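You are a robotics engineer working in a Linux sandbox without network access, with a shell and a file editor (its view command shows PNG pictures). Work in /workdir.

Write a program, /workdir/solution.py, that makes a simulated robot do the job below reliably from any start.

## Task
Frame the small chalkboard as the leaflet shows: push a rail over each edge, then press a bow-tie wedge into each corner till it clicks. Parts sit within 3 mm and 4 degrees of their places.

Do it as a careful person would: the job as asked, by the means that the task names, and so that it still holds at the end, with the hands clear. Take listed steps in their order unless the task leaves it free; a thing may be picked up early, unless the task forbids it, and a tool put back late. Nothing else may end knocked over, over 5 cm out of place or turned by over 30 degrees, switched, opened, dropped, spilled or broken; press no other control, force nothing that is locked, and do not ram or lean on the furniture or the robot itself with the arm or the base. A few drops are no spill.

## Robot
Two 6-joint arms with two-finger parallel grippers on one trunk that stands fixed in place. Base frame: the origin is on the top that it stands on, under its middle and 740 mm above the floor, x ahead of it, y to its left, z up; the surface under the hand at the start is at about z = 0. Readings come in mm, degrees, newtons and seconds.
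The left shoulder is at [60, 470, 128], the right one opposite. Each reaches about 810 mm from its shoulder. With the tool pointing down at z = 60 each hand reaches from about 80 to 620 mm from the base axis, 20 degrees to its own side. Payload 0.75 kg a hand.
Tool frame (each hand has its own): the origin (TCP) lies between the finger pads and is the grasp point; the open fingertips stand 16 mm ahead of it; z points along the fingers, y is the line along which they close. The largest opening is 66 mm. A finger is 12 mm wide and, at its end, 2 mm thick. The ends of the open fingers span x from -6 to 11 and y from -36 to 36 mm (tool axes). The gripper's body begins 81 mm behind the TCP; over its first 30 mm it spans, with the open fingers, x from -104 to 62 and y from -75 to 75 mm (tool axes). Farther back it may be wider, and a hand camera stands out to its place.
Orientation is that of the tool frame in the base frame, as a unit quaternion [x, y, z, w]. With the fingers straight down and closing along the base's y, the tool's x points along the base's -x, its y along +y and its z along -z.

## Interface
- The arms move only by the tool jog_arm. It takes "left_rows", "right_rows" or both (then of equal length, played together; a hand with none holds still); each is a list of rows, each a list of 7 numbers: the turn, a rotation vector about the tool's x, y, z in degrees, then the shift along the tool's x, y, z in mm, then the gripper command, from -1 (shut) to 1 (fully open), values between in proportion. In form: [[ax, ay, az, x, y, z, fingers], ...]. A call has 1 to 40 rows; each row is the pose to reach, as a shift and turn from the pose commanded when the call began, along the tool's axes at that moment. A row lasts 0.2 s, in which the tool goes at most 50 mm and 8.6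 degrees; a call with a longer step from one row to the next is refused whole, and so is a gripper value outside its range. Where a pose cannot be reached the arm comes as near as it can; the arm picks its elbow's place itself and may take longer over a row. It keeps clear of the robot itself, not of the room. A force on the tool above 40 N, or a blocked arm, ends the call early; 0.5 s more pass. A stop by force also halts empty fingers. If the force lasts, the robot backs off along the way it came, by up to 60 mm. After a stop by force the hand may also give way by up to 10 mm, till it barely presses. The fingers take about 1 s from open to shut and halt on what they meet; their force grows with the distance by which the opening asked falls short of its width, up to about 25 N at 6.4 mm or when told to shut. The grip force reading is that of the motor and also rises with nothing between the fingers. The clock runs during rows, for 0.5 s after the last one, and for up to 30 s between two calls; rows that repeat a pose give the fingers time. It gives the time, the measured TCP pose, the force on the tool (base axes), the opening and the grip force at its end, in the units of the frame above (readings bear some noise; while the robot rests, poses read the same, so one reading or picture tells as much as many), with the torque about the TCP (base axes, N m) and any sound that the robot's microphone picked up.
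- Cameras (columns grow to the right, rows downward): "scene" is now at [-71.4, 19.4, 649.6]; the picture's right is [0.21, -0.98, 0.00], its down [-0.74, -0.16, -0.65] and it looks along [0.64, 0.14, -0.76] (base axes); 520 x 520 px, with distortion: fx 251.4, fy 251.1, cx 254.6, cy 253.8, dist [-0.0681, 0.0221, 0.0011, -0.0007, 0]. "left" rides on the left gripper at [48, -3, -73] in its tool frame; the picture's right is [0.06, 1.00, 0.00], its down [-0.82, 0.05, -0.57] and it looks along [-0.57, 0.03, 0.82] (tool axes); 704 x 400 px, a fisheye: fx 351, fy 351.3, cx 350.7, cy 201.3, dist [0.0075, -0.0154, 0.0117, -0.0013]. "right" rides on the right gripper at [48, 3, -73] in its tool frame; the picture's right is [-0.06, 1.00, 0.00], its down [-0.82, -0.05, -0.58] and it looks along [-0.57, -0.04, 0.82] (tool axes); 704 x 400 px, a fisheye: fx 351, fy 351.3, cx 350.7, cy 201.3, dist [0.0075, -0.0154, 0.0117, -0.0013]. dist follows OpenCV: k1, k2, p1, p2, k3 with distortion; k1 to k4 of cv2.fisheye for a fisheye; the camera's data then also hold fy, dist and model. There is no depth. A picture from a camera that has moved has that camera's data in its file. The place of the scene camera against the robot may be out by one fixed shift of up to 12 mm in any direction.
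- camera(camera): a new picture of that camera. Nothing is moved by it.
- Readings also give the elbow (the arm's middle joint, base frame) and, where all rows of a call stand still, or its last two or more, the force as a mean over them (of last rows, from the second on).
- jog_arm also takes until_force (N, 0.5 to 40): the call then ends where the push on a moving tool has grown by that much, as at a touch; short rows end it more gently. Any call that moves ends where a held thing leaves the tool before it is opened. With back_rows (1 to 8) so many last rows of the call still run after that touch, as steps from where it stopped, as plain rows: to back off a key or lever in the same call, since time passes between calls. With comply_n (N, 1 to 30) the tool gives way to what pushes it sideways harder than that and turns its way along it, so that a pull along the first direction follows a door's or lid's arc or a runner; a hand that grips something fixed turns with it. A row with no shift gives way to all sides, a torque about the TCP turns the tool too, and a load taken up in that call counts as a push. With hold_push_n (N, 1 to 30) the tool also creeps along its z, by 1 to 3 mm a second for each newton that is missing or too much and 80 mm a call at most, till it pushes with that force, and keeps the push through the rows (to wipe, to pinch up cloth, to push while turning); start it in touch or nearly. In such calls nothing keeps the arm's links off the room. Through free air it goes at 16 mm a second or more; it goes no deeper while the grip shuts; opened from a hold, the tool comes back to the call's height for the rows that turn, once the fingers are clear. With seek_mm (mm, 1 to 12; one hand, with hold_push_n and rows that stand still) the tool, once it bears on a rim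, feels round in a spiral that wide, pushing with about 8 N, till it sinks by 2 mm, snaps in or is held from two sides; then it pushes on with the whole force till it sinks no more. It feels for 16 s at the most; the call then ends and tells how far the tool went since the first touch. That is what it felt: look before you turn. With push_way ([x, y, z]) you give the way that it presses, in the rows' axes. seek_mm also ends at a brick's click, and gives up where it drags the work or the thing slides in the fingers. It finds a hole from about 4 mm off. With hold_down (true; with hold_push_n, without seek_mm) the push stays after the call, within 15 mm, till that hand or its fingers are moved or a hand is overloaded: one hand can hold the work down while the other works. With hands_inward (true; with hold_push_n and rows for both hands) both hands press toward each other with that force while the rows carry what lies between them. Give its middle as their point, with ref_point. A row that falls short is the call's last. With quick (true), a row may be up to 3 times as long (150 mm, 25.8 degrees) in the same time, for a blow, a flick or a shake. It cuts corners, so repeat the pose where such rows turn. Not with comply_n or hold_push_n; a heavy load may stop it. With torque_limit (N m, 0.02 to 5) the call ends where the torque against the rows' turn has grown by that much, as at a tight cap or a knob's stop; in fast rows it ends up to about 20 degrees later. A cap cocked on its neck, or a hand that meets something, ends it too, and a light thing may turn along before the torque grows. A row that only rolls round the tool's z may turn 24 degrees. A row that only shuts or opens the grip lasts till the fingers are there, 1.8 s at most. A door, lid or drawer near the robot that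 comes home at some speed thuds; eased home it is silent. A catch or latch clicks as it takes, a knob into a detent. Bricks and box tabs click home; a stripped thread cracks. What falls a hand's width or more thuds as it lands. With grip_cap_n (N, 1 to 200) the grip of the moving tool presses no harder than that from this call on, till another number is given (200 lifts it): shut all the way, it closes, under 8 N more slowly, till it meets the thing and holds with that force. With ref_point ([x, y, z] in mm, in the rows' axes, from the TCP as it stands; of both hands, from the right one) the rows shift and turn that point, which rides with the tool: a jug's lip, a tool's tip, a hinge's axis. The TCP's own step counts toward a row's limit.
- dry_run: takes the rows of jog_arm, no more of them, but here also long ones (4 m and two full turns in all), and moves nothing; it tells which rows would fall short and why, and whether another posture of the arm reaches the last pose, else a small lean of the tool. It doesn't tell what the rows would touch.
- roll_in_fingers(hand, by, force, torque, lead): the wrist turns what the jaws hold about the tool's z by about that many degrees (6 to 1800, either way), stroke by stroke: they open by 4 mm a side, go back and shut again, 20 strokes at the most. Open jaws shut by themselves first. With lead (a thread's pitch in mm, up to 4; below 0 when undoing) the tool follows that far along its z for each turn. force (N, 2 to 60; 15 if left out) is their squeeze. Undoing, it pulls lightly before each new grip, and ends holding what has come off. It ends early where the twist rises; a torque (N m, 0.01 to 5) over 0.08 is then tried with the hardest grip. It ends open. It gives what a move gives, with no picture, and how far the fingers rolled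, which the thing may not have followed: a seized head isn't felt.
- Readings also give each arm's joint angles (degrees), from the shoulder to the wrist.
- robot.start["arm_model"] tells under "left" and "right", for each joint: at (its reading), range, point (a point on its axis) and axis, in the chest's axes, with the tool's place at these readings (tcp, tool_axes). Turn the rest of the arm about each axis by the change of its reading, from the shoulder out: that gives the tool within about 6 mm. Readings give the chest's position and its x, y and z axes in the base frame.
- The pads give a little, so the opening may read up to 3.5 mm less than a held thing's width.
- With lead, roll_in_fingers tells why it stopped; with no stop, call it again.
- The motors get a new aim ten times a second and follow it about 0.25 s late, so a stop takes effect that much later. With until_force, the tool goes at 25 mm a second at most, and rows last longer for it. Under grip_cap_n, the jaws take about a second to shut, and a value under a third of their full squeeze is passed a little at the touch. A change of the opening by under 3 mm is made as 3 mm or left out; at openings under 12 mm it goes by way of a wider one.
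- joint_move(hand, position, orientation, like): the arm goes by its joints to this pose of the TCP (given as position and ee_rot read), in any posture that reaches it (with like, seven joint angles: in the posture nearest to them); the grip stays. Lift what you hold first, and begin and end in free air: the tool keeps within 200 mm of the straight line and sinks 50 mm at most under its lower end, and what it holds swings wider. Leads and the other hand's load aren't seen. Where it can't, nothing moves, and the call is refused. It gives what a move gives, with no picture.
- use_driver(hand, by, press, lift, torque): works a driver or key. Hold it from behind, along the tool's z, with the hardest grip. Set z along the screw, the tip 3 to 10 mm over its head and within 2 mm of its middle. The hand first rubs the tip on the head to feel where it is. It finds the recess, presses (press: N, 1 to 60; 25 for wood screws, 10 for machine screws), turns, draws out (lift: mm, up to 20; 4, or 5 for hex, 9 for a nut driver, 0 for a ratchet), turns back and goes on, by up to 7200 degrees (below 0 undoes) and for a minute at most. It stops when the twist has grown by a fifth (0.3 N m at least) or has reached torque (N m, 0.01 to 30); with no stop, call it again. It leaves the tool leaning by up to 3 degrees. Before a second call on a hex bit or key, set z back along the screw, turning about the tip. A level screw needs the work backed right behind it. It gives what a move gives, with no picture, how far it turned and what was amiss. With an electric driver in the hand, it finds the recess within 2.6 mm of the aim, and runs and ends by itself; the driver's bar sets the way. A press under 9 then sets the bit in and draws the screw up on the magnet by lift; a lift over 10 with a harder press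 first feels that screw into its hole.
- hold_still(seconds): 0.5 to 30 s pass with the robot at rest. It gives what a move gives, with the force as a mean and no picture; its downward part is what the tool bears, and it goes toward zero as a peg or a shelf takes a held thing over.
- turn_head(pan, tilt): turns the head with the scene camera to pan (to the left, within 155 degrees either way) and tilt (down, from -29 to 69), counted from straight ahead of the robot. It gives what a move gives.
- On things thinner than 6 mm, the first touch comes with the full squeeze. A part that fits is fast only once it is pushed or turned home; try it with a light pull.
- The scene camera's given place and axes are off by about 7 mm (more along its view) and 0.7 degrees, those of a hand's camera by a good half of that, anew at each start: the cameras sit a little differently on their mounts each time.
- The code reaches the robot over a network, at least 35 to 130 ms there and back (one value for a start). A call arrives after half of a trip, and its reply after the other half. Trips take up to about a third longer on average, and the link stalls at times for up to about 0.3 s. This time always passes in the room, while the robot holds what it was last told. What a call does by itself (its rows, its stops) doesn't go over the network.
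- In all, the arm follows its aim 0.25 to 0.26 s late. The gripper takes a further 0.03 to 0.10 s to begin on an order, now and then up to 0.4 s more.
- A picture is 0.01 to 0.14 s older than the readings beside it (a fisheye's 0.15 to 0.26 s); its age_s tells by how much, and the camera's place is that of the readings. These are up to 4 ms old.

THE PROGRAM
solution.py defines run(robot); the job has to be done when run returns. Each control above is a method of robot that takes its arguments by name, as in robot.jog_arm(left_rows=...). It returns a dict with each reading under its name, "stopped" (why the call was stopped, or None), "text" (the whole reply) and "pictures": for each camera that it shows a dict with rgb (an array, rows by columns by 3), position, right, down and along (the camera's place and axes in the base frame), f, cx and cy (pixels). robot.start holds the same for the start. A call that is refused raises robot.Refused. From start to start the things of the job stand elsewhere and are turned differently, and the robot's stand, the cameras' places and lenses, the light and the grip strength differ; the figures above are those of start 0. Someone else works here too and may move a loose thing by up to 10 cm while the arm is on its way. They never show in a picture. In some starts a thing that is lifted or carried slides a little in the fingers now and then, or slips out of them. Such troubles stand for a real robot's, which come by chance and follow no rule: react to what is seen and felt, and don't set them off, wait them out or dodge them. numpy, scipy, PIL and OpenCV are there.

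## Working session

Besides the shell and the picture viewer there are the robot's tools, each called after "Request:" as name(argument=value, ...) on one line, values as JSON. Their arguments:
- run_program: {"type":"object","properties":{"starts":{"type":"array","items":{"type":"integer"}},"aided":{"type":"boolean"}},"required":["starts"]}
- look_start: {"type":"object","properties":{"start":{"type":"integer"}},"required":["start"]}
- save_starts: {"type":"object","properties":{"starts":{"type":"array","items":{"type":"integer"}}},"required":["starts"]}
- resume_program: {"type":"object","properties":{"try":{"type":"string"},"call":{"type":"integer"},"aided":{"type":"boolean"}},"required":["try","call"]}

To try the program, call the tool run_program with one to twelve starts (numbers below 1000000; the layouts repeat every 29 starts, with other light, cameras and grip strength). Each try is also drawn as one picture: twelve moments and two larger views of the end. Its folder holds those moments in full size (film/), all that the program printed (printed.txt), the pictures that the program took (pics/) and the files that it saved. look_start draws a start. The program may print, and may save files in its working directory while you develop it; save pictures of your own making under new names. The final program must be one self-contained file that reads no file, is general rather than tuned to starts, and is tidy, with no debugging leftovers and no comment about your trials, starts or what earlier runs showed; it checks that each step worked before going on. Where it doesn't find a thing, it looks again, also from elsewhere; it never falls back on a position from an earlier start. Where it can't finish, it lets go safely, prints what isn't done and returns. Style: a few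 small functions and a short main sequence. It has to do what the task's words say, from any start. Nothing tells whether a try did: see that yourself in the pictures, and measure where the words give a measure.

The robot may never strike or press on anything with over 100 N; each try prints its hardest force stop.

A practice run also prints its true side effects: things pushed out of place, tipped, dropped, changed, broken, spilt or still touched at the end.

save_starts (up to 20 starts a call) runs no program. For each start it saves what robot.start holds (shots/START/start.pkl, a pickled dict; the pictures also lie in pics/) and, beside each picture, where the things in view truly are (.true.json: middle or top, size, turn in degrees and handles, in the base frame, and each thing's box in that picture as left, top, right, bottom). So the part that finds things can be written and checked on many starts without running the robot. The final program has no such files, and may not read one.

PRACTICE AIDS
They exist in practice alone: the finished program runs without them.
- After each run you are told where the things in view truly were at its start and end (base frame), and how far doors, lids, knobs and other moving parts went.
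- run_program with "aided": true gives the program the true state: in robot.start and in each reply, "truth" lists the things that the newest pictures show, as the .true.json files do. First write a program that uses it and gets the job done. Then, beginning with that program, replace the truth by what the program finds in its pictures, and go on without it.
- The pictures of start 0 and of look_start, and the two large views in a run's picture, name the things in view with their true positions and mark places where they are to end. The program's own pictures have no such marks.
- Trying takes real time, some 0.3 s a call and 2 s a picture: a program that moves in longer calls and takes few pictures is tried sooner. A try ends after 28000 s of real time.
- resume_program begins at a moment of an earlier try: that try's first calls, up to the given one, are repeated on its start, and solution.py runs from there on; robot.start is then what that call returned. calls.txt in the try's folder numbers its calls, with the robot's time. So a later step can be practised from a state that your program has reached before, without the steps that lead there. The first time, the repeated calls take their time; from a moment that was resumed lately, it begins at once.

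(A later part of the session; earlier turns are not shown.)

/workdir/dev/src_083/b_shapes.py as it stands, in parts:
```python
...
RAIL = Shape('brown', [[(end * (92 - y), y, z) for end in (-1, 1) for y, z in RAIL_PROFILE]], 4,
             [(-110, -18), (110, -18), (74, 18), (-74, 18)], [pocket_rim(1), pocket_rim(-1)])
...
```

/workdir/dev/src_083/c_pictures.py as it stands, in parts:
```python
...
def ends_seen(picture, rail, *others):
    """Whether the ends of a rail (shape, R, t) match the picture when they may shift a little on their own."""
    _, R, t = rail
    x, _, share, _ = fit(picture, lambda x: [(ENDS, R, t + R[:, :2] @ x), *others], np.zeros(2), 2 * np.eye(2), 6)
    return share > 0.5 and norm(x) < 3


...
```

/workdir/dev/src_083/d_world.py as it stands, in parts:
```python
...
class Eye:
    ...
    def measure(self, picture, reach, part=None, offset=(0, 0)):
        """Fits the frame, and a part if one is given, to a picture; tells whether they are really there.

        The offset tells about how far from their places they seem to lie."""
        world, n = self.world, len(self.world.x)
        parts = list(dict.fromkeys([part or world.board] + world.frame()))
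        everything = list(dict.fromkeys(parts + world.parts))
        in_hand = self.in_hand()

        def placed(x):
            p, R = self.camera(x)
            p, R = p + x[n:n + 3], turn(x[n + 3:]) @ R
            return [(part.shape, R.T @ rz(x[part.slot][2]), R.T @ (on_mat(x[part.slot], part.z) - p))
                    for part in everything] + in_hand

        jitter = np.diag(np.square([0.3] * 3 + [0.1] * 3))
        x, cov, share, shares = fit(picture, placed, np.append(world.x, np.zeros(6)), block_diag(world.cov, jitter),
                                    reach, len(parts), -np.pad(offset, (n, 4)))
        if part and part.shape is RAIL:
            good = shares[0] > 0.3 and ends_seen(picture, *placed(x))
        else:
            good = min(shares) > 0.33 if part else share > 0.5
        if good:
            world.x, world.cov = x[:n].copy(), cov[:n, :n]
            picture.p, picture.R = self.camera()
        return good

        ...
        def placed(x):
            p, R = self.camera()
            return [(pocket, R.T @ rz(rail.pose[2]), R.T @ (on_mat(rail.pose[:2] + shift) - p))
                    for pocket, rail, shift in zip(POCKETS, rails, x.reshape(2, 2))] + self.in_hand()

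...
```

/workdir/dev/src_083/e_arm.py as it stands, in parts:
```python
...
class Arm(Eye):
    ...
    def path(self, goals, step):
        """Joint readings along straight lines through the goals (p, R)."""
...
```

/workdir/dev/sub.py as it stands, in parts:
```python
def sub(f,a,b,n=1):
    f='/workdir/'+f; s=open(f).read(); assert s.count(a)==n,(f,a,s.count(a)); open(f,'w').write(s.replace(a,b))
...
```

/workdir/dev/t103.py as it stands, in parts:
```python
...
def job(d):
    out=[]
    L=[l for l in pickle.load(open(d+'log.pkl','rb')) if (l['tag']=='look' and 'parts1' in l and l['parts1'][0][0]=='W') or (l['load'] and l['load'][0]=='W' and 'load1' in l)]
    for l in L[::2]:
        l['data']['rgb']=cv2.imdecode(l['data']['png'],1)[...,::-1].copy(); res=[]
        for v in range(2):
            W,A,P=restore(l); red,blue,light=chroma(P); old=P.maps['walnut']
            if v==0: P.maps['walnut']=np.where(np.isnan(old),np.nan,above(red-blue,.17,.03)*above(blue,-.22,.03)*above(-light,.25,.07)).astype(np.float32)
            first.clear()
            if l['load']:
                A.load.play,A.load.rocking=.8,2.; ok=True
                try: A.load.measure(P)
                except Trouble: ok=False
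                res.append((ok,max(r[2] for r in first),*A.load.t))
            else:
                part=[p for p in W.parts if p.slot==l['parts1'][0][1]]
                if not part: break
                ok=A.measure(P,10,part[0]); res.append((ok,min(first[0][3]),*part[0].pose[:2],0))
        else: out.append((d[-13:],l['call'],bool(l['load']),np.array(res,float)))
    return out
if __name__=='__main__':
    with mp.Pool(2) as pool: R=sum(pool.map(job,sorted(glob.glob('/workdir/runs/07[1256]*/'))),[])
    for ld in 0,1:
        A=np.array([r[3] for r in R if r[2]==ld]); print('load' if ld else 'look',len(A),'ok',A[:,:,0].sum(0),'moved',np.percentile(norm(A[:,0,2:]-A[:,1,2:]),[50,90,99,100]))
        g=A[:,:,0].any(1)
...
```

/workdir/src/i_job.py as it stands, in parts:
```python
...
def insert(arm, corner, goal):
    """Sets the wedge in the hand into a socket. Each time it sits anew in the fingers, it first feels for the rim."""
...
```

```bash
cd /workdir; python - <<'E'
import sys; sys.path.insert(0,'dev')
from sub import *
sub('src/d_world.py','''        if part and part.shape is RAIL:
            good = shares[0] > 0.3 and ends_seen(picture, *placed(x))
        else:
            good = min(shares) > 0.33 if part else share > 0.5
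''','''        if not part:
            good = share > 0.5
        elif part.shape is RAIL:
            good = shares[0] > 0.3 and ends_seen(picture, *placed(x))
        else:
            # In a socket, a wedge's side may be lost in its shadow.
            good = min(shares) > 0.33 or part.z > 0 and shares[1] > 0.8
''')
E
cat src/h_fallen.py; ./build.sh dev/hooks.py
```

```text
# ---------------------------------------------------------------- parts that have fallen

def cover(shape, R, t, grid, views):
    """How much of its own colour, less all else, a shape with its middle at t covers in some views of the mat."""
    corners, cell, total = (shape.pieces - shape.middle) @ R.T + t, grid[0, 1, 0] - grid[0, 0, 0], 0
    for eye, colour in views:
        shadows = (eye + (corners - eye) * eye[2] / (eye[2] - corners[..., 2:]))[..., :2]
        mask = np.zeros(colour.shape, np.uint8)
        for shadow in np.int32((shadows - grid[0, 0]) * 16 / cell):
            cv2.fillConvexPoly(mask, cv2.convexHull(shadow), 1, shift=4)
        total += cv2.mean(colour, mask)[0] * cv2.countNonZero(mask) * cell**2
    return total / len(views)


def first_guesses(shape, pictures, centre):
    """Axes and middles of a shape lying on each of its faces where its colour shows near centre."""
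    if shape is RAIL:
        _, pose = max((next(search(picture, RAIL, centre, 140)) for picture in pictures), key=lambda match: match[0])
        return [(rz(pose[2] + yaw) @ rx(roll), on_mat(pose, 14)) for yaw in (0, 180) for roll in (0, 90, -90)]
    grid = grid_around(centre, 110, 2)
    blobs = {z: np.mean([cv2.blur(np.nan_to_num(picture.from_above(shape.material, grid, z)), (7, 7))
                         for picture in pictures], 0) for z in (8, 16, 24, 32)}
    z = max(blobs, key=lambda z: blobs[z].max())
    t = on_mat(grid.reshape(-1, 2)[blobs[z].argmax()], z)
    return [(rz(yaw) @ rest, t) for rest in (np.eye(3), rx(90), ry(90)) for yaw in range(0, 180, 30)]


def match_freely(shape, pictures, centre):
    """The axes and middle of a shape that may lie any way up near centre, or None."""
    size, rng = norm(shape.pieces).max(), np.random.default_rng(0)
    guesses = [(0, R, t) for R, t in first_guesses(shape, pictures, centre)]
    grid = grid_around(guesses[0][2], size + 45, 0.4 + size / 200)
    views = [(picture.p, np.nan_to_num(picture.from_above(shape.material, grid, 0) - 0.5)) for picture in pictures]
    for keep, steps, spread in (6, 120, 1), (3, 300, 0.5), (1, 600, 0.2):
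        for k, (best, R, t) in enumerate(guesses):
            for _ in range(steps):
                step = spread * rng.standard_cauchy(6).clip(-6, 6) * (rng.random(6) < 0.4)
                guess = R @ turn(step[:3] * [6, 100 / size, 100 / size]), t + R @ (1.5 * step[3:])
                score = cover(shape, *guess, grid, views)
                if score > best and guess[1][2] < 45:
                    best, (R, t) = score, guess
            guesses[k] = best, R, t
        guesses = sorted(guesses, key=lambda guess: -guess[0])[:keep]
    score, R, t = guesses[0]
    return (R, t) if score > 0.2 * cv2.contourArea(np.float32(shape.footprint)) else None


def pockets_seen(picture, R, t):
    """Whether the top of a rail with these axes and this middle has the pockets."""
    def placed(x):
        M = R @ turn(x[3:])
        return [(RAIL, picture.R.T @ M, picture.R.T @ (t + x[:3] - M @ RAIL.middle - picture.p))]

    return min(fit(picture, placed, np.zeros(6), np.diag([4, 4, 4, 15, 2, 2])**2, 16)[3]) > 0.38


def right_way_up(shape, pictures, R, t):
    """A part has the same outline when it is turned over; the marks on its top tell which way it lies."""
    def votes(M):
        marked = pockets_seen if shape is RAIL else stud_seen
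        return sum(2 * marked(picture, M, t) - 1 for picture in pictures
                   if M[:, 2] @ (picture.p - t) > 0.3 * norm(picture.p - t))

    return max(R, R @ ry(180), key=lambda M: (votes(M), M[2, 2]))


def locate(arm, part, place):
    """Looks from three sides for a part that has fallen near a place; gives its axes and origin, or None."""
    world, target, pictures = arm.world, on_mat(place, 15), []
    arm.open_to(66)
    for lean, side in itertools.product((8, 28), (0, 100, -100, 50, -50, 150, -150)):
        picture = view(arm, target, facing(arm, target) + side, lean, 210 if part.shape is WEDGE else 280)
        if picture:
            arm.measure(picture, 16)
            for other in world.parts:
                if other.shape is part.shape:
                    picture.hide((other.points() - picture.p) @ picture.R, 2)
            pictures.append(picture)
        if len(pictures) == 3:
            break
    found = len(pictures) > 1 and match_freely(part.shape, pictures, target)
    if found:
        R = right_way_up(part.shape, pictures, *found)
        return R, found[1] - R @ part.shape.middle


def grips(shape, R, origin):
    """Tool poses and widths for taking a part by its middle, however it lies."""
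    widths = {1: 36, 2: 22} if shape is RAIL else {0: 28, 1: 13}
    for (axis, width), sign, lean in itertools.product(widths.items(), (1, -1), (0, 16, -16, 32, -32)):
        across = sign * R[:, axis]
        if abs(across[2]) < 0.65:
            M = rz(bearing(across) - 90) @ rx(np.degrees(np.arcsin(across[2]))) @ tool_axes(0, lean)
            yield origin + R @ shape.middle - M @ (TIP - 2.5 * UP), M, width


def puts(arm, part, t, M, spots):
    """The best few (cost, tool pose) for laying a part down that is held at (t, M) in its own frame."""
    tilts = [about(angle) for about in (rx, ry) for angle in range(-180, 180, 5)]
    tilt = max(tilts, key=lambda tilt: ((tilt @ M)[2, 2] < -0.82, tilt[2, 2]))
    hold = tilt @ t - (part.shape.points @ tilt.T)[:, 2].min() * UP, tilt @ M
    left_over, options = np.degrees(np.arccos(tilt[2, 2])), []
    for spot in spots:
        put = tool_pose(spot, hold, 0)
        radial = abs(np.sin(np.radians(bearing(put[1][:, 1]) - facing(arm, spot))))
        options.append((arm.effort(*put) + 0.5 * left_over + 5 * radial * (left_over > 45), put))
    return sorted(options, key=lambda option: option[0])[:3]


def lay_flat(arm, part, axes, origin):
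    """Takes a part that lies askew to a free spot, and rights it as far as the wrist can."""
    spots = list(itertools.islice((spot for spot in free_spots(arm.world, part)
                                   if arm.effort(on_mat(spot, 20), tool_axes(facing(arm, spot), 10)) < 20), 48))
    options = [(cost + strain(arm, p, R, width + 9, arm.world.parts) + 3 * (width < 20), p, R, width, put)
               for p, R, width in grips(part.shape, axes, origin)
               for cost, put in puts(arm, part, axes.T @ (p - origin), axes.T @ R, spots)]
    for cost, p, R, width, put in sorted(options, key=lambda option: option[0]):
        if cost < TOO_AWKWARD and arm.can_reach(p, R) and arm.can_reach(*put):
            arm.travel(*hover(p, R))
            arm.open_to(width + 11)
            grasp(arm, p, R, width)
            take(arm, part, axes, origin)
            arm.travel(*hover(*put))
            return set_down(arm, *put)
    raise Trouble('a fallen part is out of reach')


def recover(world):
    """Finds the part that is astray and lays it flat on the mat, unless it sits in a socket."""
    part = world.stray
    world.wedges = {corner: wedge for corner, wedge in world.wedges.items() if wedge is not part}
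    for _ in range(6):
        world.parts, part.z = world.others(part), 0.0
        world.allow_shift(2)
        arms = [world.left, world.right][::1 if part.pose[1] > -30 else -1]
        for arm, place in itertools.product(arms, (part.pose, world.board.pose)):
            found = locate(use(arm), part, place)
            if found:
                break
        else:
            world.stray = None
            world.phantoms.append(part)
            return
        axes, origin = found
        pose = np.append((origin + axes @ part.shape.middle)[:2], bearing(axes[:, 0]))
        sockets = [c for c in world.rails if len(world.rails) == 4 and norm((pose - world.socket(c))[:2]) < 3.5]
        # A part with nothing to lean on cannot lie at a slant.
        alone = all(other.distance(part.points(pose)).min() > 5 for other in world.parts)
        flat = axes[2, 2] > 0.8 if alone else axes[2, 2] > 0.975 and origin[2] < (RAIL_TOP - 2 if sockets else 3.5)
        if flat and (sockets or not part.missed):
            part.put(pose, 3)
            part.z, world.stray = SOCKET_FLOOR * bool(sockets), None
            world.wedges.update({corner: part for corner in sockets})
            return
        lay_flat(arm, part, axes, origin)
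        part.missed = False
    raise Trouble('a fallen part could not be laid flat')


1819 solution.py
undefined LAST in measure
undefined ENDFIT in measure
undefined LAST in ms
undefined LAST in lm
undefined SNAP in unsnap
```

Request:
run_program(starts=[159,160,161,162,163,164,165,166,167,168,169,170])

```text
start 159: the program ran to its end; ended at 1511 s after 827 calls; force stops 0; side effects: none; picture: runs/084_start159/film.png
truly, at the start (base frame, mm): grooved frame rail middle [300.0, 372.0, 11.0], turned -176.0 degrees; grooved frame rail middle [373.0, -46.0, 11.0], turned 2.0 degrees; grooved frame rail middle [284.0, -119.0, 11.0], turned -2.0 degrees; grooved frame rail middle [298.0, 282.0, 11.0], turned 177.0 degrees; bow-tie wedge middle [468.0, 353.0, 7.0], turned 3.0 degrees; bow-tie wedge middle [191.0, 451.0, 7.0], turned -97.0 degrees; bow-tie wedge middle [507.0, -139.0, 7.0], turned 157.0 degrees; bow-tie wedge middle [361.0, -235.0, 7.0], turned 22.0 degrees; small lettered chalkboard middle [360.0, 125.0, 8.0], turned -90.0 degrees; frame leaflet middle [602.0, 119.0, 133.0], turned -89.0 degrees; pumpkin rib middle [300.0, -349.0, 67.0], turned 90.0 degrees; pumpkin rib middle [365.0, -349.0, 67.0], turned 90.0 degrees; pumpkin rib middle [430.0, -349.0, 67.0], turned 90.0 degrees; lantern roof middle [285.0, 672.0, 34.0], turned -88.0 degrees
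truly, at the end (base frame, mm): grooved frame rail middle [362.0, 216.0, 11.0], turned -179.0 degrees; grooved frame rail middle [366.0, 32.0, 11.0], turned 1.0 degrees; grooved frame rail middle [271.0, 123.0, 11.0], turned -89.0 degrees; grooved frame rail middle [456.0, 125.0, 11.0], turned 91.0 degrees; bow-tie wedge middle [275.0, 33.0, 20.0], turned -89.0 degrees; bow-tie wedge middle [456.0, 35.0, 20.0], turned 1.0 degrees; bow-tie wedge middle [452.0, 215.0, 20.0], turned -89.0 degrees; bow-tie wedge middle [272.0, 213.0, 20.0], turned -179.0 degrees; pumpkin rib middle [300.0, -349.0, 67.0], turned 90.0 degrees; pumpkin rib middle [365.0, -349.0, 67.0], turned 90.0 degrees; pumpkin rib middle [430.0, -349.0, 67.0], turned 90.0 degrees; slotted oak stand middle [365.0, -535.0, 64.0], turned -90.0 degrees; lantern roof middle [285.0, 672.0, 34.0], turned -88.0 degrees; carrying ring middle [150.0, 730.0, 24.0], turned -60.0 degrees; grooved corner post middle [310.0, 800.0, 70.0], turned 0.0 degrees; grooved corner post middle [380.0, 800.0, 70.0], turned 90.0 degrees
The chalkboard is framed.
cpu 59.835601397 calls 827 pics 118

start 160: the program ran to its end; ended at 1409 s after 809 calls; force stops 0; side effects: none; picture: runs/084_start160/film.png
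truly, at the start (base frame, mm): grooved frame rail middle [292.0, 434.0, 11.0], turned 0.0 degrees; grooved frame rail middle [133.0, 138.0, 11.0], turned 79.0 degrees; grooved frame rail middle [185.0, -77.0, 11.0], turned -27.0 degrees; grooved frame rail middle [276.0, 352.0, 11.0], turned 170.0 degrees; bow-tie wedge middle [367.0, 559.0, 7.0], turned 114.0 degrees; bow-tie wedge middle [197.0, 513.0, 7.0], turned -101.0 degrees; bow-tie wedge middle [460.0, -121.0, 7.0], turned 63.0 degrees; bow-tie wedge middle [374.0, 22.0, 7.0], turned 145.0 degrees; slotted oak stand middle [315.0, -485.0, 64.0], turned -90.0 degrees; pumpkin leaflet middle [569.0, -485.0, 133.0], turned -90.0 degrees; pumpkin rib middle [380.0, -299.0, 67.0], turned 90.0 degrees; pumpkin rib middle [315.0, -299.0, 67.0], turned 90.0 degrees; pumpkin rib middle [250.0, -299.0, 67.0], turned 90.0 degrees; lantern roof middle [235.0, 722.0, 34.0], turned -88.0 degrees; small lettered chalkboard middle [310.0, 175.0, 8.0], turned -90.0 degrees; frame leaflet middle [542.0, 194.0, 133.0], turned -92.0 degrees
truly, at the end (base frame, mm): grooved frame rail middle [310.0, 267.0, 11.0], turned -179.0 degrees; grooved frame rail middle [220.0, 174.0, 11.0], turned -89.0 degrees; grooved frame rail middle [313.0, 82.0, 11.0], turned 1.0 degrees; grooved frame rail middle [404.0, 176.0, 11.0], turned 91.0 degrees; bow-tie wedge middle [403.0, 85.0, 20.0], turned 1.0 degrees; bow-tie wedge middle [223.0, 84.0, 20.0], turned 91.0 degrees; bow-tie wedge middle [220.0, 264.0, 20.0], turned -179.0 degrees; bow-tie wedge middle [400.0, 265.0, 20.0], turned -89.0 degrees; pumpkin rib middle [250.0, -299.0, 67.0], turned 90.0 degrees; pumpkin rib middle [315.0, -299.0, 67.0], turned 90.0 degrees; pumpkin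 rib middle [380.0, -299.0, 67.0], turned 90.0 degrees; slotted oak stand middle [315.0, -485.0, 64.0], turned -90.0 degrees; lantern roof middle [235.0, 722.0, 34.0], turned -88.0 degrees; pumpkin leaflet middle [569.0, -485.0, 133.0], turned -90.0 degrees; small lettered chalkboard middle [312.0, 175.0, 8.0], turned -89.0 degrees; grooved corner post middle [260.0, 850.0, 70.0], turned 0.0 degrees
The chalkboard is framed.
cpu 40.65760905 calls 809 pics 98

start 161: the program ran to its end; ended at 2264 s after 1193 calls; force stops 0; side effects: none; picture: runs/084_start161/film.png
truly, at the start (base frame, mm): grooved frame rail middle [360.0, 380.0, 11.0], turned 180.0 degrees; grooved frame rail middle [323.0, -18.0, 11.0], turned 174.0 degrees; grooved frame rail middle [381.0, -121.0, 11.0], turned -10.0 degrees; grooved frame rail middle [380.0, 288.0, 11.0], turned -21.0 degrees; bow-tie wedge middle [203.0, 447.0, 7.0], turned 95.0 degrees; bow-tie wedge middle [424.0, 476.0, 7.0], turned -82.0 degrees; bow-tie wedge middle [296.0, -222.0, 7.0], turned -122.0 degrees; bow-tie wedge middle [566.0, -127.0, 7.0], turned -173.0 degrees; small lettered chalkboard middle [360.0, 125.0, 8.0], turned -90.0 degrees; frame leaflet middle [611.0, 119.0, 133.0], turned -89.0 degrees; pumpkin rib middle [365.0, -349.0, 67.0], turned 90.0 degrees; pumpkin rib middle [300.0, -349.0, 67.0], turned 90.0 degrees; pumpkin rib middle [430.0, -349.0, 67.0], turned 90.0 degrees
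truly, at the end (base frame, mm): grooved frame rail middle [361.0, 218.0, 11.0], turned 180.0 degrees; grooved frame rail middle [268.0, 126.0, 11.0], turned -90.0 degrees; grooved frame rail middle [360.0, 34.0, 11.0], turned 0.0 degrees; grooved frame rail middle [452.0, 126.0, 11.0], turned 90.0 degrees; bow-tie wedge middle [450.0, 36.0, 20.0], turned 0.0 degrees; bow-tie wedge middle [270.0, 36.0, 20.0], turned 90.0 degrees; bow-tie wedge middle [270.0, 216.0, 20.0], turned 0.0 degrees; bow-tie wedge middle [450.0, 216.0, 20.0], turned -90.0 degrees; pumpkin rib middle [300.0, -349.0, 67.0], turned 90.0 degrees; pumpkin rib middle [365.0, -349.0, 67.0], turned 90.0 degrees; pumpkin rib middle [430.0, -349.0, 67.0], turned 90.0 degrees; slotted oak stand middle [365.0, -535.0, 64.0], turned -90.0 degrees; lantern roof middle [285.0, 672.0, 34.0], turned -88.0 degrees; carrying ring middle [150.0, 730.0, 24.0], turned -60.0 degrees; grooved corner post middle [310.0, 800.0, 70.0], turned 0.0 degrees; grooved corner post middle [380.0, 800.0, 70.0], turned 90.0 degrees
The chalkboard is framed.
cpu 62.091532977 calls 1193 pics 153

start 162: the program ran to its end; ended at 1824 s after 1009 calls; force stops 0; side effects: none; picture: runs/084_start162/film.png
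truly, at the start (base frame, mm): grooved frame rail middle [327.0, 376.0, 11.0], turned 177.0 degrees; grooved frame rail middle [307.0, -3.0, 11.0], turned -173.0 degrees; grooved frame rail middle [338.0, -107.0, 11.0], turned -16.0 degrees; grooved frame rail middle [336.0, 318.0, 11.0], turned -180.0 degrees; bow-tie wedge middle [179.0, 159.0, 7.0], turned 72.0 degrees; bow-tie wedge middle [322.0, 446.0, 7.0], turned -35.0 degrees; bow-tie wedge middle [530.0, -89.0, 7.0], turned 88.0 degrees; bow-tie wedge middle [345.0, -277.0, 7.0], turned -168.0 degrees; small lettered chalkboard middle [360.0, 125.0, 8.0], turned -90.0 degrees; pumpkin rib middle [300.0, -349.0, 67.0], turned 90.0 degrees; frame leaflet middle [598.0, 184.0, 133.0], turned -93.0 degrees; pumpkin rib middle [365.0, -349.0, 67.0], turned 90.0 degrees; pumpkin rib middle [430.0, -349.0, 67.0], turned 90.0 degrees
truly, at the end (base frame, mm): grooved frame rail middle [355.0, 215.0, 11.0], turned 179.0 degrees; grooved frame rail middle [261.0, 126.0, 11.0], turned -91.0 degrees; grooved frame rail middle [350.0, 31.0, 11.0], turned -1.0 degrees; grooved frame rail middle [445.0, 121.0, 11.0], turned 89.0 degrees; bow-tie wedge middle [440.0, 31.0, 20.0], turned -1.0 degrees; bow-tie wedge middle [261.0, 36.0, 20.0], turned -92.0 degrees; bow-tie wedge middle [445.0, 211.0, 20.0], turned 89.0 degrees; bow-tie wedge middle [265.0, 216.0, 20.0], turned -1.0 degrees; pumpkin rib middle [300.0, -349.0, 67.0], turned 90.0 degrees; pumpkin rib middle [365.0, -349.0, 67.0], turned 90.0 degrees; pumpkin rib middle [430.0, -349.0, 67.0], turned 90.0 degrees; slotted oak stand middle [365.0, -535.0, 64.0], turned -90.0 degrees; lantern roof middle [285.0, 672.0, 34.0], turned -88.0 degrees; carrying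 ring middle [150.0, 730.0, 24.0], turned -60.0 degrees; grooved corner post middle [310.0, 800.0, 70.0], turned 0.0 degrees; grooved corner post middle [380.0, 800.0, 70.0], turned 90.0 degrees
The chalkboard is framed.
cpu 61.507742608 calls 1009 pics 148

start 163: the program ran to its end; ended at 1431 s after 811 calls; force stops 0; side effects: none; picture: runs/084_start163/film.png
truly, at the start (base frame, mm): grooved frame rail middle [348.0, 401.0, 11.0], turned -172.0 degrees; grooved frame rail middle [297.0, -23.0, 11.0], turned -4.0 degrees; grooved frame rail middle [351.0, -112.0, 11.0], turned 4.0 degrees; grooved frame rail middle [279.0, 275.0, 11.0], turned 173.0 degrees; bow-tie wedge middle [331.0, 474.0, 7.0], turned 83.0 degrees; bow-tie wedge middle [451.0, 492.0, 7.0], turned -87.0 degrees; bow-tie wedge middle [290.0, -221.0, 7.0], turned -119.0 degrees; bow-tie wedge middle [228.0, 60.0, 7.0], turned 65.0 degrees; pumpkin rib middle [365.0, -349.0, 67.0], turned 90.0 degrees; pumpkin rib middle [430.0, -349.0, 67.0], turned 90.0 degrees; slotted oak stand middle [365.0, -535.0, 64.0], turned -90.0 degrees; pumpkin rib middle [300.0, -349.0, 67.0], turned 90.0 degrees; pumpkin leaflet middle [619.0, -535.0, 133.0], turned -90.0 degrees; small lettered chalkboard middle [360.0, 125.0, 8.0], turned -90.0 degrees; frame leaflet middle [591.0, 212.0, 133.0], turned -93.0 degrees
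truly, at the end (base frame, mm): grooved frame rail middle [361.0, 217.0, 11.0], turned 179.0 degrees; grooved frame rail middle [358.0, 33.0, 11.0], turned -1.0 degrees; grooved frame rail middle [268.0, 127.0, 11.0], turned -91.0 degrees; grooved frame rail middle [452.0, 123.0, 11.0], turned 89.0 degrees; bow-tie wedge middle [268.0, 37.0, 20.0], turned -91.0 degrees; bow-tie wedge middle [448.0, 33.0, 20.0], turned 179.0 degrees; bow-tie wedge middle [271.0, 217.0, 20.0], turned -1.0 degrees; bow-tie wedge middle [452.0, 213.0, 20.0], turned 89.0 degrees; pumpkin rib middle [300.0, -349.0, 67.0], turned 90.0 degrees; pumpkin rib middle [365.0, -349.0, 67.0], turned 90.0 degrees; pumpkin rib middle [430.0, -349.0, 67.0], turned 90.0 degrees; slotted oak stand middle [365.0, -535.0, 64.0], turned -90.0 degrees; lantern roof middle [285.0, 672.0, 34.0], turned -88.0 degrees; carrying ring middle [150.0, 730.0, 24.0], turned -60.0 degrees; grooved corner post middle [310.0, 800.0, 70.0], turned 0.0 degrees; grooved corner post middle [380.0, 800.0, 70.0], turned 90.0 degrees
The chalkboard is framed.
cpu 48.391505291 calls 811 pics 115

start 164: the program ran to its end; ended at 1333 s after 750 calls; force stops 0; side effects: none; picture: runs/084_start164/film.png
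truly, at the start (base frame, mm): grooved frame rail middle [221.0, 284.0, 11.0], turned -172.0 degrees; grooved frame rail middle [177.0, -63.0, 11.0], turned -1.0 degrees; grooved frame rail middle [164.0, -160.0, 11.0], turned 0.0 degrees; grooved frame rail middle [112.0, 125.0, 11.0], turned 96.0 degrees; bow-tie wedge middle [337.0, 492.0, 7.0], turned -53.0 degrees; bow-tie wedge middle [379.0, 246.0, 7.0], turned 124.0 degrees; bow-tie wedge middle [372.0, -216.0, 7.0], turned 61.0 degrees; bow-tie wedge middle [241.0, -250.0, 7.0], turned 128.0 degrees; pumpkin leaflet middle [519.0, -535.0, 133.0], turned -90.0 degrees; pumpkin rib middle [330.0, -349.0, 67.0], turned 90.0 degrees; pumpkin rib middle [265.0, -349.0, 67.0], turned 90.0 degrees; slotted oak stand middle [265.0, -535.0, 64.0], turned -90.0 degrees; pumpkin rib middle [200.0, -349.0, 67.0], turned 90.0 degrees; small lettered chalkboard middle [260.0, 125.0, 8.0], turned -90.0 degrees; frame leaflet middle [518.0, 96.0, 133.0], turned -90.0 degrees
truly, at the end (base frame, mm): grooved frame rail middle [262.0, 217.0, 11.0], turned 179.0 degrees; grooved frame rail middle [353.0, 124.0, 11.0], turned 89.0 degrees; grooved frame rail middle [260.0, 33.0, 11.0], turned -1.0 degrees; grooved frame rail middle [169.0, 126.0, 11.0], turned -91.0 degrees; bow-tie wedge middle [170.0, 36.0, 20.0], turned -91.0 degrees; bow-tie wedge middle [350.0, 34.0, 20.0], turned -1.0 degrees; bow-tie wedge middle [352.0, 214.0, 20.0], turned 89.0 degrees; bow-tie wedge middle [172.0, 216.0, 20.0], turned 0.0 degrees; pumpkin rib middle [265.0, -349.0, 67.0], turned 90.0 degrees; pumpkin rib middle [200.0, -349.0, 67.0], turned 90.0 degrees; pumpkin rib middle [330.0, -349.0, 67.0], turned 90.0 degrees; slotted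 oak stand middle [265.0, -535.0, 64.0], turned -90.0 degrees; lantern roof middle [185.0, 672.0, 34.0], turned -88.0 degrees; pumpkin leaflet middle [519.0, -535.0, 133.0], turned -90.0 degrees; grooved corner post middle [280.0, 800.0, 70.0], turned 90.0 degrees; grooved corner post middle [210.0, 800.0, 70.0], turned 0.0 degrees
The chalkboard is framed.
cpu 41.322373007 calls 750 pics 106

start 165: the program ran to its end; ended at 1186 s after 710 calls; force stops 0; side effects: none; picture: runs/084_start165/film.png
truly, at the start (base frame, mm): grooved frame rail middle [314.0, 424.0, 11.0], turned -179.0 degrees; grooved frame rail middle [274.0, 14.0, 11.0], turned -18.0 degrees; grooved frame rail middle [318.0, -90.0, 11.0], turned -5.0 degrees; grooved frame rail middle [264.0, 347.0, 11.0], turned -177.0 degrees; bow-tie wedge middle [278.0, 507.0, 7.0], turned 110.0 degrees; bow-tie wedge middle [426.0, 504.0, 7.0], turned 34.0 degrees; bow-tie wedge middle [488.0, -126.0, 7.0], turned 66.0 degrees; bow-tie wedge middle [203.0, -174.0, 7.0], turned -20.0 degrees; slotted oak stand middle [315.0, -485.0, 64.0], turned -90.0 degrees; pumpkin leaflet middle [569.0, -485.0, 133.0], turned -90.0 degrees; pumpkin rib middle [380.0, -299.0, 67.0], turned 90.0 degrees; pumpkin rib middle [315.0, -299.0, 67.0], turned 90.0 degrees; pumpkin rib middle [250.0, -299.0, 67.0], turned 90.0 degrees; small lettered chalkboard middle [310.0, 175.0, 8.0], turned -90.0 degrees; lantern roof middle [235.0, 722.0, 34.0], turned -88.0 degrees; frame leaflet middle [544.0, 127.0, 133.0], turned -91.0 degrees
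truly, at the end (base frame, mm): grooved frame rail middle [313.0, 269.0, 11.0], turned -180.0 degrees; grooved frame rail middle [221.0, 177.0, 11.0], turned -90.0 degrees; grooved frame rail middle [313.0, 85.0, 11.0], turned 0.0 degrees; grooved frame rail middle [405.0, 178.0, 11.0], turned 90.0 degrees; bow-tie wedge middle [223.0, 87.0, 20.0], turned -90.0 degrees; bow-tie wedge middle [403.0, 87.0, 20.0], turned 180.0 degrees; bow-tie wedge middle [403.0, 268.0, 20.0], turned 90.0 degrees; bow-tie wedge middle [223.0, 267.0, 20.0], turned -180.0 degrees; pumpkin rib middle [250.0, -299.0, 67.0], turned 90.0 degrees; pumpkin rib middle [315.0, -299.0, 67.0], turned 90.0 degrees; pumpkin rib middle [380.0, -299.0, 67.0], turned 90.0 degrees; slotted oak stand middle [315.0, -485.0, 64.0], turned -90.0 degrees; lantern roof middle [235.0, 722.0, 34.0], turned -88.0 degrees; pumpkin leaflet middle [569.0, -485.0, 133.0], turned -90.0 degrees; small lettered chalkboard middle [313.0, 177.0, 8.0], turned -90.0 degrees; grooved corner post middle [260.0, 850.0, 70.0], turned 0.0 degrees
The chalkboard is framed.
cpu 39.336332405 calls 710 pics 96

start 166: the program ran to its end; ended at 1353 s after 748 calls; force stops 0; side effects: none; picture: runs/084_start166/film.png
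truly, at the start (base frame, mm): grooved frame rail middle [322.0, 368.0, 11.0], turned 33.0 degrees; grooved frame rail middle [339.0, -78.0, 11.0], turned 1.0 degrees; grooved frame rail middle [310.0, -130.0, 11.0], turned 0.0 degrees; grooved frame rail middle [345.0, -9.0, 11.0], turned -171.0 degrees; bow-tie wedge middle [154.0, 371.0, 7.0], turned 44.0 degrees; bow-tie wedge middle [349.0, 482.0, 7.0], turned -175.0 degrees; bow-tie wedge middle [253.0, -214.0, 7.0], turned 136.0 degrees; bow-tie wedge middle [317.0, -273.0, 7.0], turned -124.0 degrees; small lettered chalkboard middle [310.0, 125.0, 8.0], turned -90.0 degrees; frame leaflet middle [569.0, 125.0, 133.0], turned -90.0 degrees; pumpkin rib middle [315.0, -349.0, 67.0], turned 90.0 degrees; pumpkin rib middle [250.0, -349.0, 67.0], turned 90.0 degrees; pumpkin rib middle [380.0, -349.0, 67.0], turned 90.0 degrees; lantern roof middle [235.0, 672.0, 34.0], turned -88.0 degrees
truly, at the end (base frame, mm): grooved frame rail middle [309.0, 216.0, 11.0], turned -179.0 degrees; grooved frame rail middle [219.0, 123.0, 11.0], turned -89.0 degrees; grooved frame rail middle [403.0, 125.0, 11.0], turned 91.0 degrees; grooved frame rail middle [312.0, 32.0, 11.0], turned 1.0 degrees; bow-tie wedge middle [402.0, 35.0, 20.0], turned -179.0 degrees; bow-tie wedge middle [222.0, 33.0, 20.0], turned 91.0 degrees; bow-tie wedge middle [400.0, 215.0, 20.0], turned -89.0 degrees; bow-tie wedge middle [219.0, 213.0, 20.0], turned 1.0 degrees; pumpkin rib middle [250.0, -349.0, 67.0], turned 90.0 degrees; pumpkin rib middle [315.0, -349.0, 67.0], turned 90.0 degrees; pumpkin rib middle [380.0, -349.0, 67.0], turned 90.0 degrees; slotted oak stand middle [315.0, -535.0, 64.0], turned -90.0 degrees; lantern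 roof middle [235.0, 672.0, 34.0], turned -88.0 degrees; grooved corner post middle [260.0, 800.0, 70.0], turned 0.0 degrees; grooved corner post middle [330.0, 800.0, 70.0], turned 90.0 degrees; pumpkin leaflet middle [569.0, -535.0, 133.0], turned -90.0 degrees
The chalkboard is framed.
cpu 45.370808003 calls 748 pics 108

start 167: the program ran to its end; ended at 1412 s after 813 calls; force stops 0; side effects: none; picture: runs/084_start167/film.png
truly, at the start (base frame, mm): grooved frame rail middle [381.0, 467.0, 11.0], turned -164.0 degrees; grooved frame rail middle [308.0, 56.0, 11.0], turned -169.0 degrees; grooved frame rail middle [291.0, -66.0, 11.0], turned 179.0 degrees; grooved frame rail middle [394.0, 615.0, 11.0], turned -24.0 degrees; bow-tie wedge middle [415.0, 338.0, 7.0], turned -175.0 degrees; bow-tie wedge middle [347.0, 360.0, 7.0], turned 85.0 degrees; bow-tie wedge middle [227.0, -185.0, 7.0], turned 80.0 degrees; bow-tie wedge middle [466.0, 70.0, 7.0], turned 72.0 degrees; slotted oak stand middle [365.0, -435.0, 64.0], turned -90.0 degrees; pumpkin leaflet middle [619.0, -435.0, 133.0], turned -90.0 degrees; pumpkin rib middle [365.0, -249.0, 67.0], turned 90.0 degrees; pumpkin rib middle [430.0, -249.0, 67.0], turned 90.0 degrees; pumpkin rib middle [300.0, -249.0, 67.0], turned 90.0 degrees; small lettered chalkboard middle [360.0, 225.0, 8.0], turned -90.0 degrees; frame leaflet middle [619.0, 225.0, 133.0], turned -90.0 degrees
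truly, at the end (base frame, mm): grooved frame rail middle [454.0, 226.0, 11.0], turned 89.0 degrees; grooved frame rail middle [361.0, 135.0, 11.0], turned -1.0 degrees; grooved frame rail middle [269.0, 229.0, 11.0], turned -91.0 degrees; grooved frame rail middle [363.0, 320.0, 11.0], turned 179.0 degrees; bow-tie wedge middle [451.0, 136.0, 20.0], turned -1.0 degrees; bow-tie wedge middle [270.0, 139.0, 20.0], turned -91.0 degrees; bow-tie wedge middle [273.0, 319.0, 20.0], turned 179.0 degrees; bow-tie wedge middle [453.0, 316.0, 20.0], turned 89.0 degrees; pumpkin rib middle [300.0, -249.0, 67.0], turned 90.0 degrees; pumpkin rib middle [365.0, -249.0, 67.0], turned 90.0 degrees; slotted oak stand middle [365.0, -435.0, 64.0], turned -90.0 degrees; pumpkin rib middle [430.0, -249.0, 67.0], turned 90.0 degrees; small lettered chalkboard middle [362.0, 227.0, 8.0], turned -91.0 degrees; lantern roof middle [285.0, 772.0, 34.0], turned -88.0 degrees; pumpkin leaflet middle [619.0, -435.0, 133.0], turned -90.0 degrees
The chalkboard is framed.
cpu 42.24737094 calls 813 pics 112

start 168: the program ran to its end; ended at 1342 s after 791 calls; force stops 0; side effects: none; picture: runs/084_start168/film.png
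truly, at the start (base frame, mm): grooved frame rail middle [294.0, 386.0, 11.0], turned -168.0 degrees; grooved frame rail middle [372.0, -59.0, 11.0], turned -3.0 degrees; grooved frame rail middle [448.0, -156.0, 11.0], turned 160.0 degrees; grooved frame rail middle [269.0, 272.0, 11.0], turned -173.0 degrees; bow-tie wedge middle [426.0, 279.0, 7.0], turned -64.0 degrees; bow-tie wedge middle [367.0, 479.0, 7.0], turned 166.0 degrees; bow-tie wedge middle [383.0, 8.0, 7.0], turned -19.0 degrees; bow-tie wedge middle [213.0, -226.0, 7.0], turned -63.0 degrees; small lettered chalkboard middle [360.0, 125.0, 8.0], turned -90.0 degrees; pumpkin rib middle [300.0, -349.0, 67.0], turned 90.0 degrees; frame leaflet middle [593.0, 238.0, 133.0], turned -93.0 degrees; pumpkin rib middle [365.0, -349.0, 67.0], turned 90.0 degrees; pumpkin rib middle [430.0, -349.0, 67.0], turned 90.0 degrees
truly, at the end (base frame, mm): grooved frame rail middle [360.0, 219.0, 11.0], turned 180.0 degrees; grooved frame rail middle [452.0, 126.0, 11.0], turned 90.0 degrees; grooved frame rail middle [360.0, 35.0, 11.0], turned 0.0 degrees; grooved frame rail middle [268.0, 127.0, 11.0], turned -90.0 degrees; bow-tie wedge middle [450.0, 36.0, 20.0], turned -1.0 degrees; bow-tie wedge middle [270.0, 37.0, 20.0], turned 90.0 degrees; bow-tie wedge middle [450.0, 216.0, 20.0], turned 90.0 degrees; bow-tie wedge middle [270.0, 217.0, 20.0], turned 0.0 degrees; pumpkin rib middle [300.0, -349.0, 67.0], turned 90.0 degrees; pumpkin rib middle [365.0, -349.0, 67.0], turned 90.0 degrees; pumpkin rib middle [430.0, -349.0, 67.0], turned 90.0 degrees; slotted oak stand middle [365.0, -535.0, 64.0], turned -90.0 degrees; lantern roof middle [285.0, 672.0, 34.0], turned -88.0 degrees; carrying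 ring middle [150.0, 730.0, 24.0], turned -60.0 degrees; grooved corner post middle [310.0, 800.0, 70.0], turned 0.0 degrees; grooved corner post middle [380.0, 800.0, 70.0], turned 90.0 degrees
The chalkboard is framed.
cpu 44.313285208 calls 791 pics 124

start 169: the program ran to its end; ended at 1209 s after 692 calls; force stops 0; side effects: none; picture: runs/084_start169/film.png
truly, at the start (base frame, mm): grooved frame rail middle [402.0, 408.0, 11.0], turned 3.0 degrees; grooved frame rail middle [347.0, -66.0, 11.0], turned 6.0 degrees; grooved frame rail middle [360.0, -130.0, 11.0], turned 0.0 degrees; grooved frame rail middle [305.0, 270.0, 11.0], turned -169.0 degrees; bow-tie wedge middle [181.0, 399.0, 7.0], turned -176.0 degrees; bow-tie wedge middle [505.0, 503.0, 7.0], turned 61.0 degrees; bow-tie wedge middle [241.0, -198.0, 7.0], turned 63.0 degrees; bow-tie wedge middle [203.0, 44.0, 7.0], turned 145.0 degrees; small lettered chalkboard middle [360.0, 125.0, 8.0], turned -90.0 degrees; frame leaflet middle [598.0, 68.0, 133.0], turned -95.0 degrees; pumpkin rib middle [300.0, -349.0, 67.0], turned 90.0 degrees; pumpkin rib middle [365.0, -349.0, 67.0], turned 90.0 degrees; pumpkin rib middle [430.0, -349.0, 67.0], turned 90.0 degrees
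truly, at the end (base frame, mm): grooved frame rail middle [362.0, 220.0, 11.0], turned 179.0 degrees; grooved frame rail middle [452.0, 126.0, 11.0], turned 89.0 degrees; grooved frame rail middle [358.0, 36.0, 11.0], turned -1.0 degrees; grooved frame rail middle [268.0, 130.0, 11.0], turned -91.0 degrees; bow-tie wedge middle [268.0, 40.0, 20.0], turned 89.0 degrees; bow-tie wedge middle [448.0, 36.0, 20.0], turned -2.0 degrees; bow-tie wedge middle [272.0, 220.0, 20.0], turned 179.0 degrees; bow-tie wedge middle [452.0, 216.0, 20.0], turned -91.0 degrees; pumpkin rib middle [300.0, -349.0, 67.0], turned 90.0 degrees; pumpkin rib middle [365.0, -349.0, 67.0], turned 90.0 degrees; pumpkin rib middle [430.0, -349.0, 67.0], turned 90.0 degrees; slotted oak stand middle [365.0, -535.0, 64.0], turned -90.0 degrees; lantern roof middle [285.0, 672.0, 34.0], turned -88.0 degrees; carrying ring middle [150.0, 730.0, 24.0], turned -60.0 degrees; grooved corner post middle [310.0, 800.0, 70.0], turned 0.0 degrees; grooved corner post middle [380.0, 800.0, 70.0], turned 90.0 degrees
The chalkboard is framed.
cpu 38.432566947 calls 692 pics 96

start 170: the program ran to its end; ended at 1642 s after 812 calls; force stops 0; side effects: none; picture: runs/084_start170/film.png
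truly, at the start (base frame, mm): grooved frame rail middle [369.0, 396.0, 11.0], turned -170.0 degrees; grooved frame rail middle [312.0, -82.0, 11.0], turned 168.0 degrees; grooved frame rail middle [421.0, -188.0, 11.0], turned -167.0 degrees; grooved frame rail middle [377.0, 299.0, 11.0], turned 172.0 degrees; bow-tie wedge middle [365.0, 487.0, 7.0], turned 109.0 degrees; bow-tie wedge middle [540.0, 483.0, 7.0], turned 111.0 degrees; bow-tie wedge middle [243.0, 23.0, 7.0], turned 166.0 degrees; bow-tie wedge middle [237.0, 82.0, 7.0], turned 102.0 degrees; pumpkin rib middle [365.0, -349.0, 67.0], turned 90.0 degrees; pumpkin rib middle [430.0, -349.0, 67.0], turned 90.0 degrees; slotted oak stand middle [365.0, -535.0, 64.0], turned -90.0 degrees; pumpkin rib middle [300.0, -349.0, 67.0], turned 90.0 degrees; pumpkin leaflet middle [619.0, -535.0, 133.0], turned -90.0 degrees; lantern roof middle [285.0, 672.0, 34.0], turned -88.0 degrees; grooved corner post middle [380.0, 800.0, 70.0], turned 90.0 degrees; grooved corner post middle [310.0, 800.0, 70.0], turned 0.0 degrees
truly, at the end (base frame, mm): grooved frame rail middle [359.0, 219.0, 11.0], turned -180.0 degrees; grooved frame rail middle [362.0, 32.0, 11.0], turned 0.0 degrees; grooved frame rail middle [269.0, 125.0, 11.0], turned -90.0 degrees; grooved frame rail middle [452.0, 126.0, 11.0], turned 90.0 degrees; bow-tie wedge middle [271.0, 35.0, 20.0], turned -90.0 degrees; bow-tie wedge middle [539.0, 483.0, 7.0], turned 111.0 degrees; bow-tie wedge middle [167.0, 19.0, 7.0], turned 134.0 degrees; bow-tie wedge middle [166.0, -45.0, 7.0], turned 74.0 degrees; pumpkin rib middle [300.0, -349.0, 67.0], turned 90.0 degrees; pumpkin rib middle [365.0, -349.0, 67.0], turned 90.0 degrees; pumpkin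 rib middle [430.0, -349.0, 67.0], turned 90.0 degrees; slotted oak stand middle [365.0, -535.0, 64.0], turned -90.0 degrees; lantern roof middle [285.0, 672.0, 34.0], turned -88.0 degrees; carrying ring middle [150.0, 730.0, 24.0], turned -60.0 degrees; grooved corner post middle [310.0, 800.0, 70.0], turned 0.0 degrees; grooved corner post middle [380.0, 800.0, 70.0], turned 90.0 degrees
Gave up: the fingers missed a part. Not done: press in wedge 2, press in wedge 3, press in wedge 4
cpu 68.670971157 calls 812 pics 118
```

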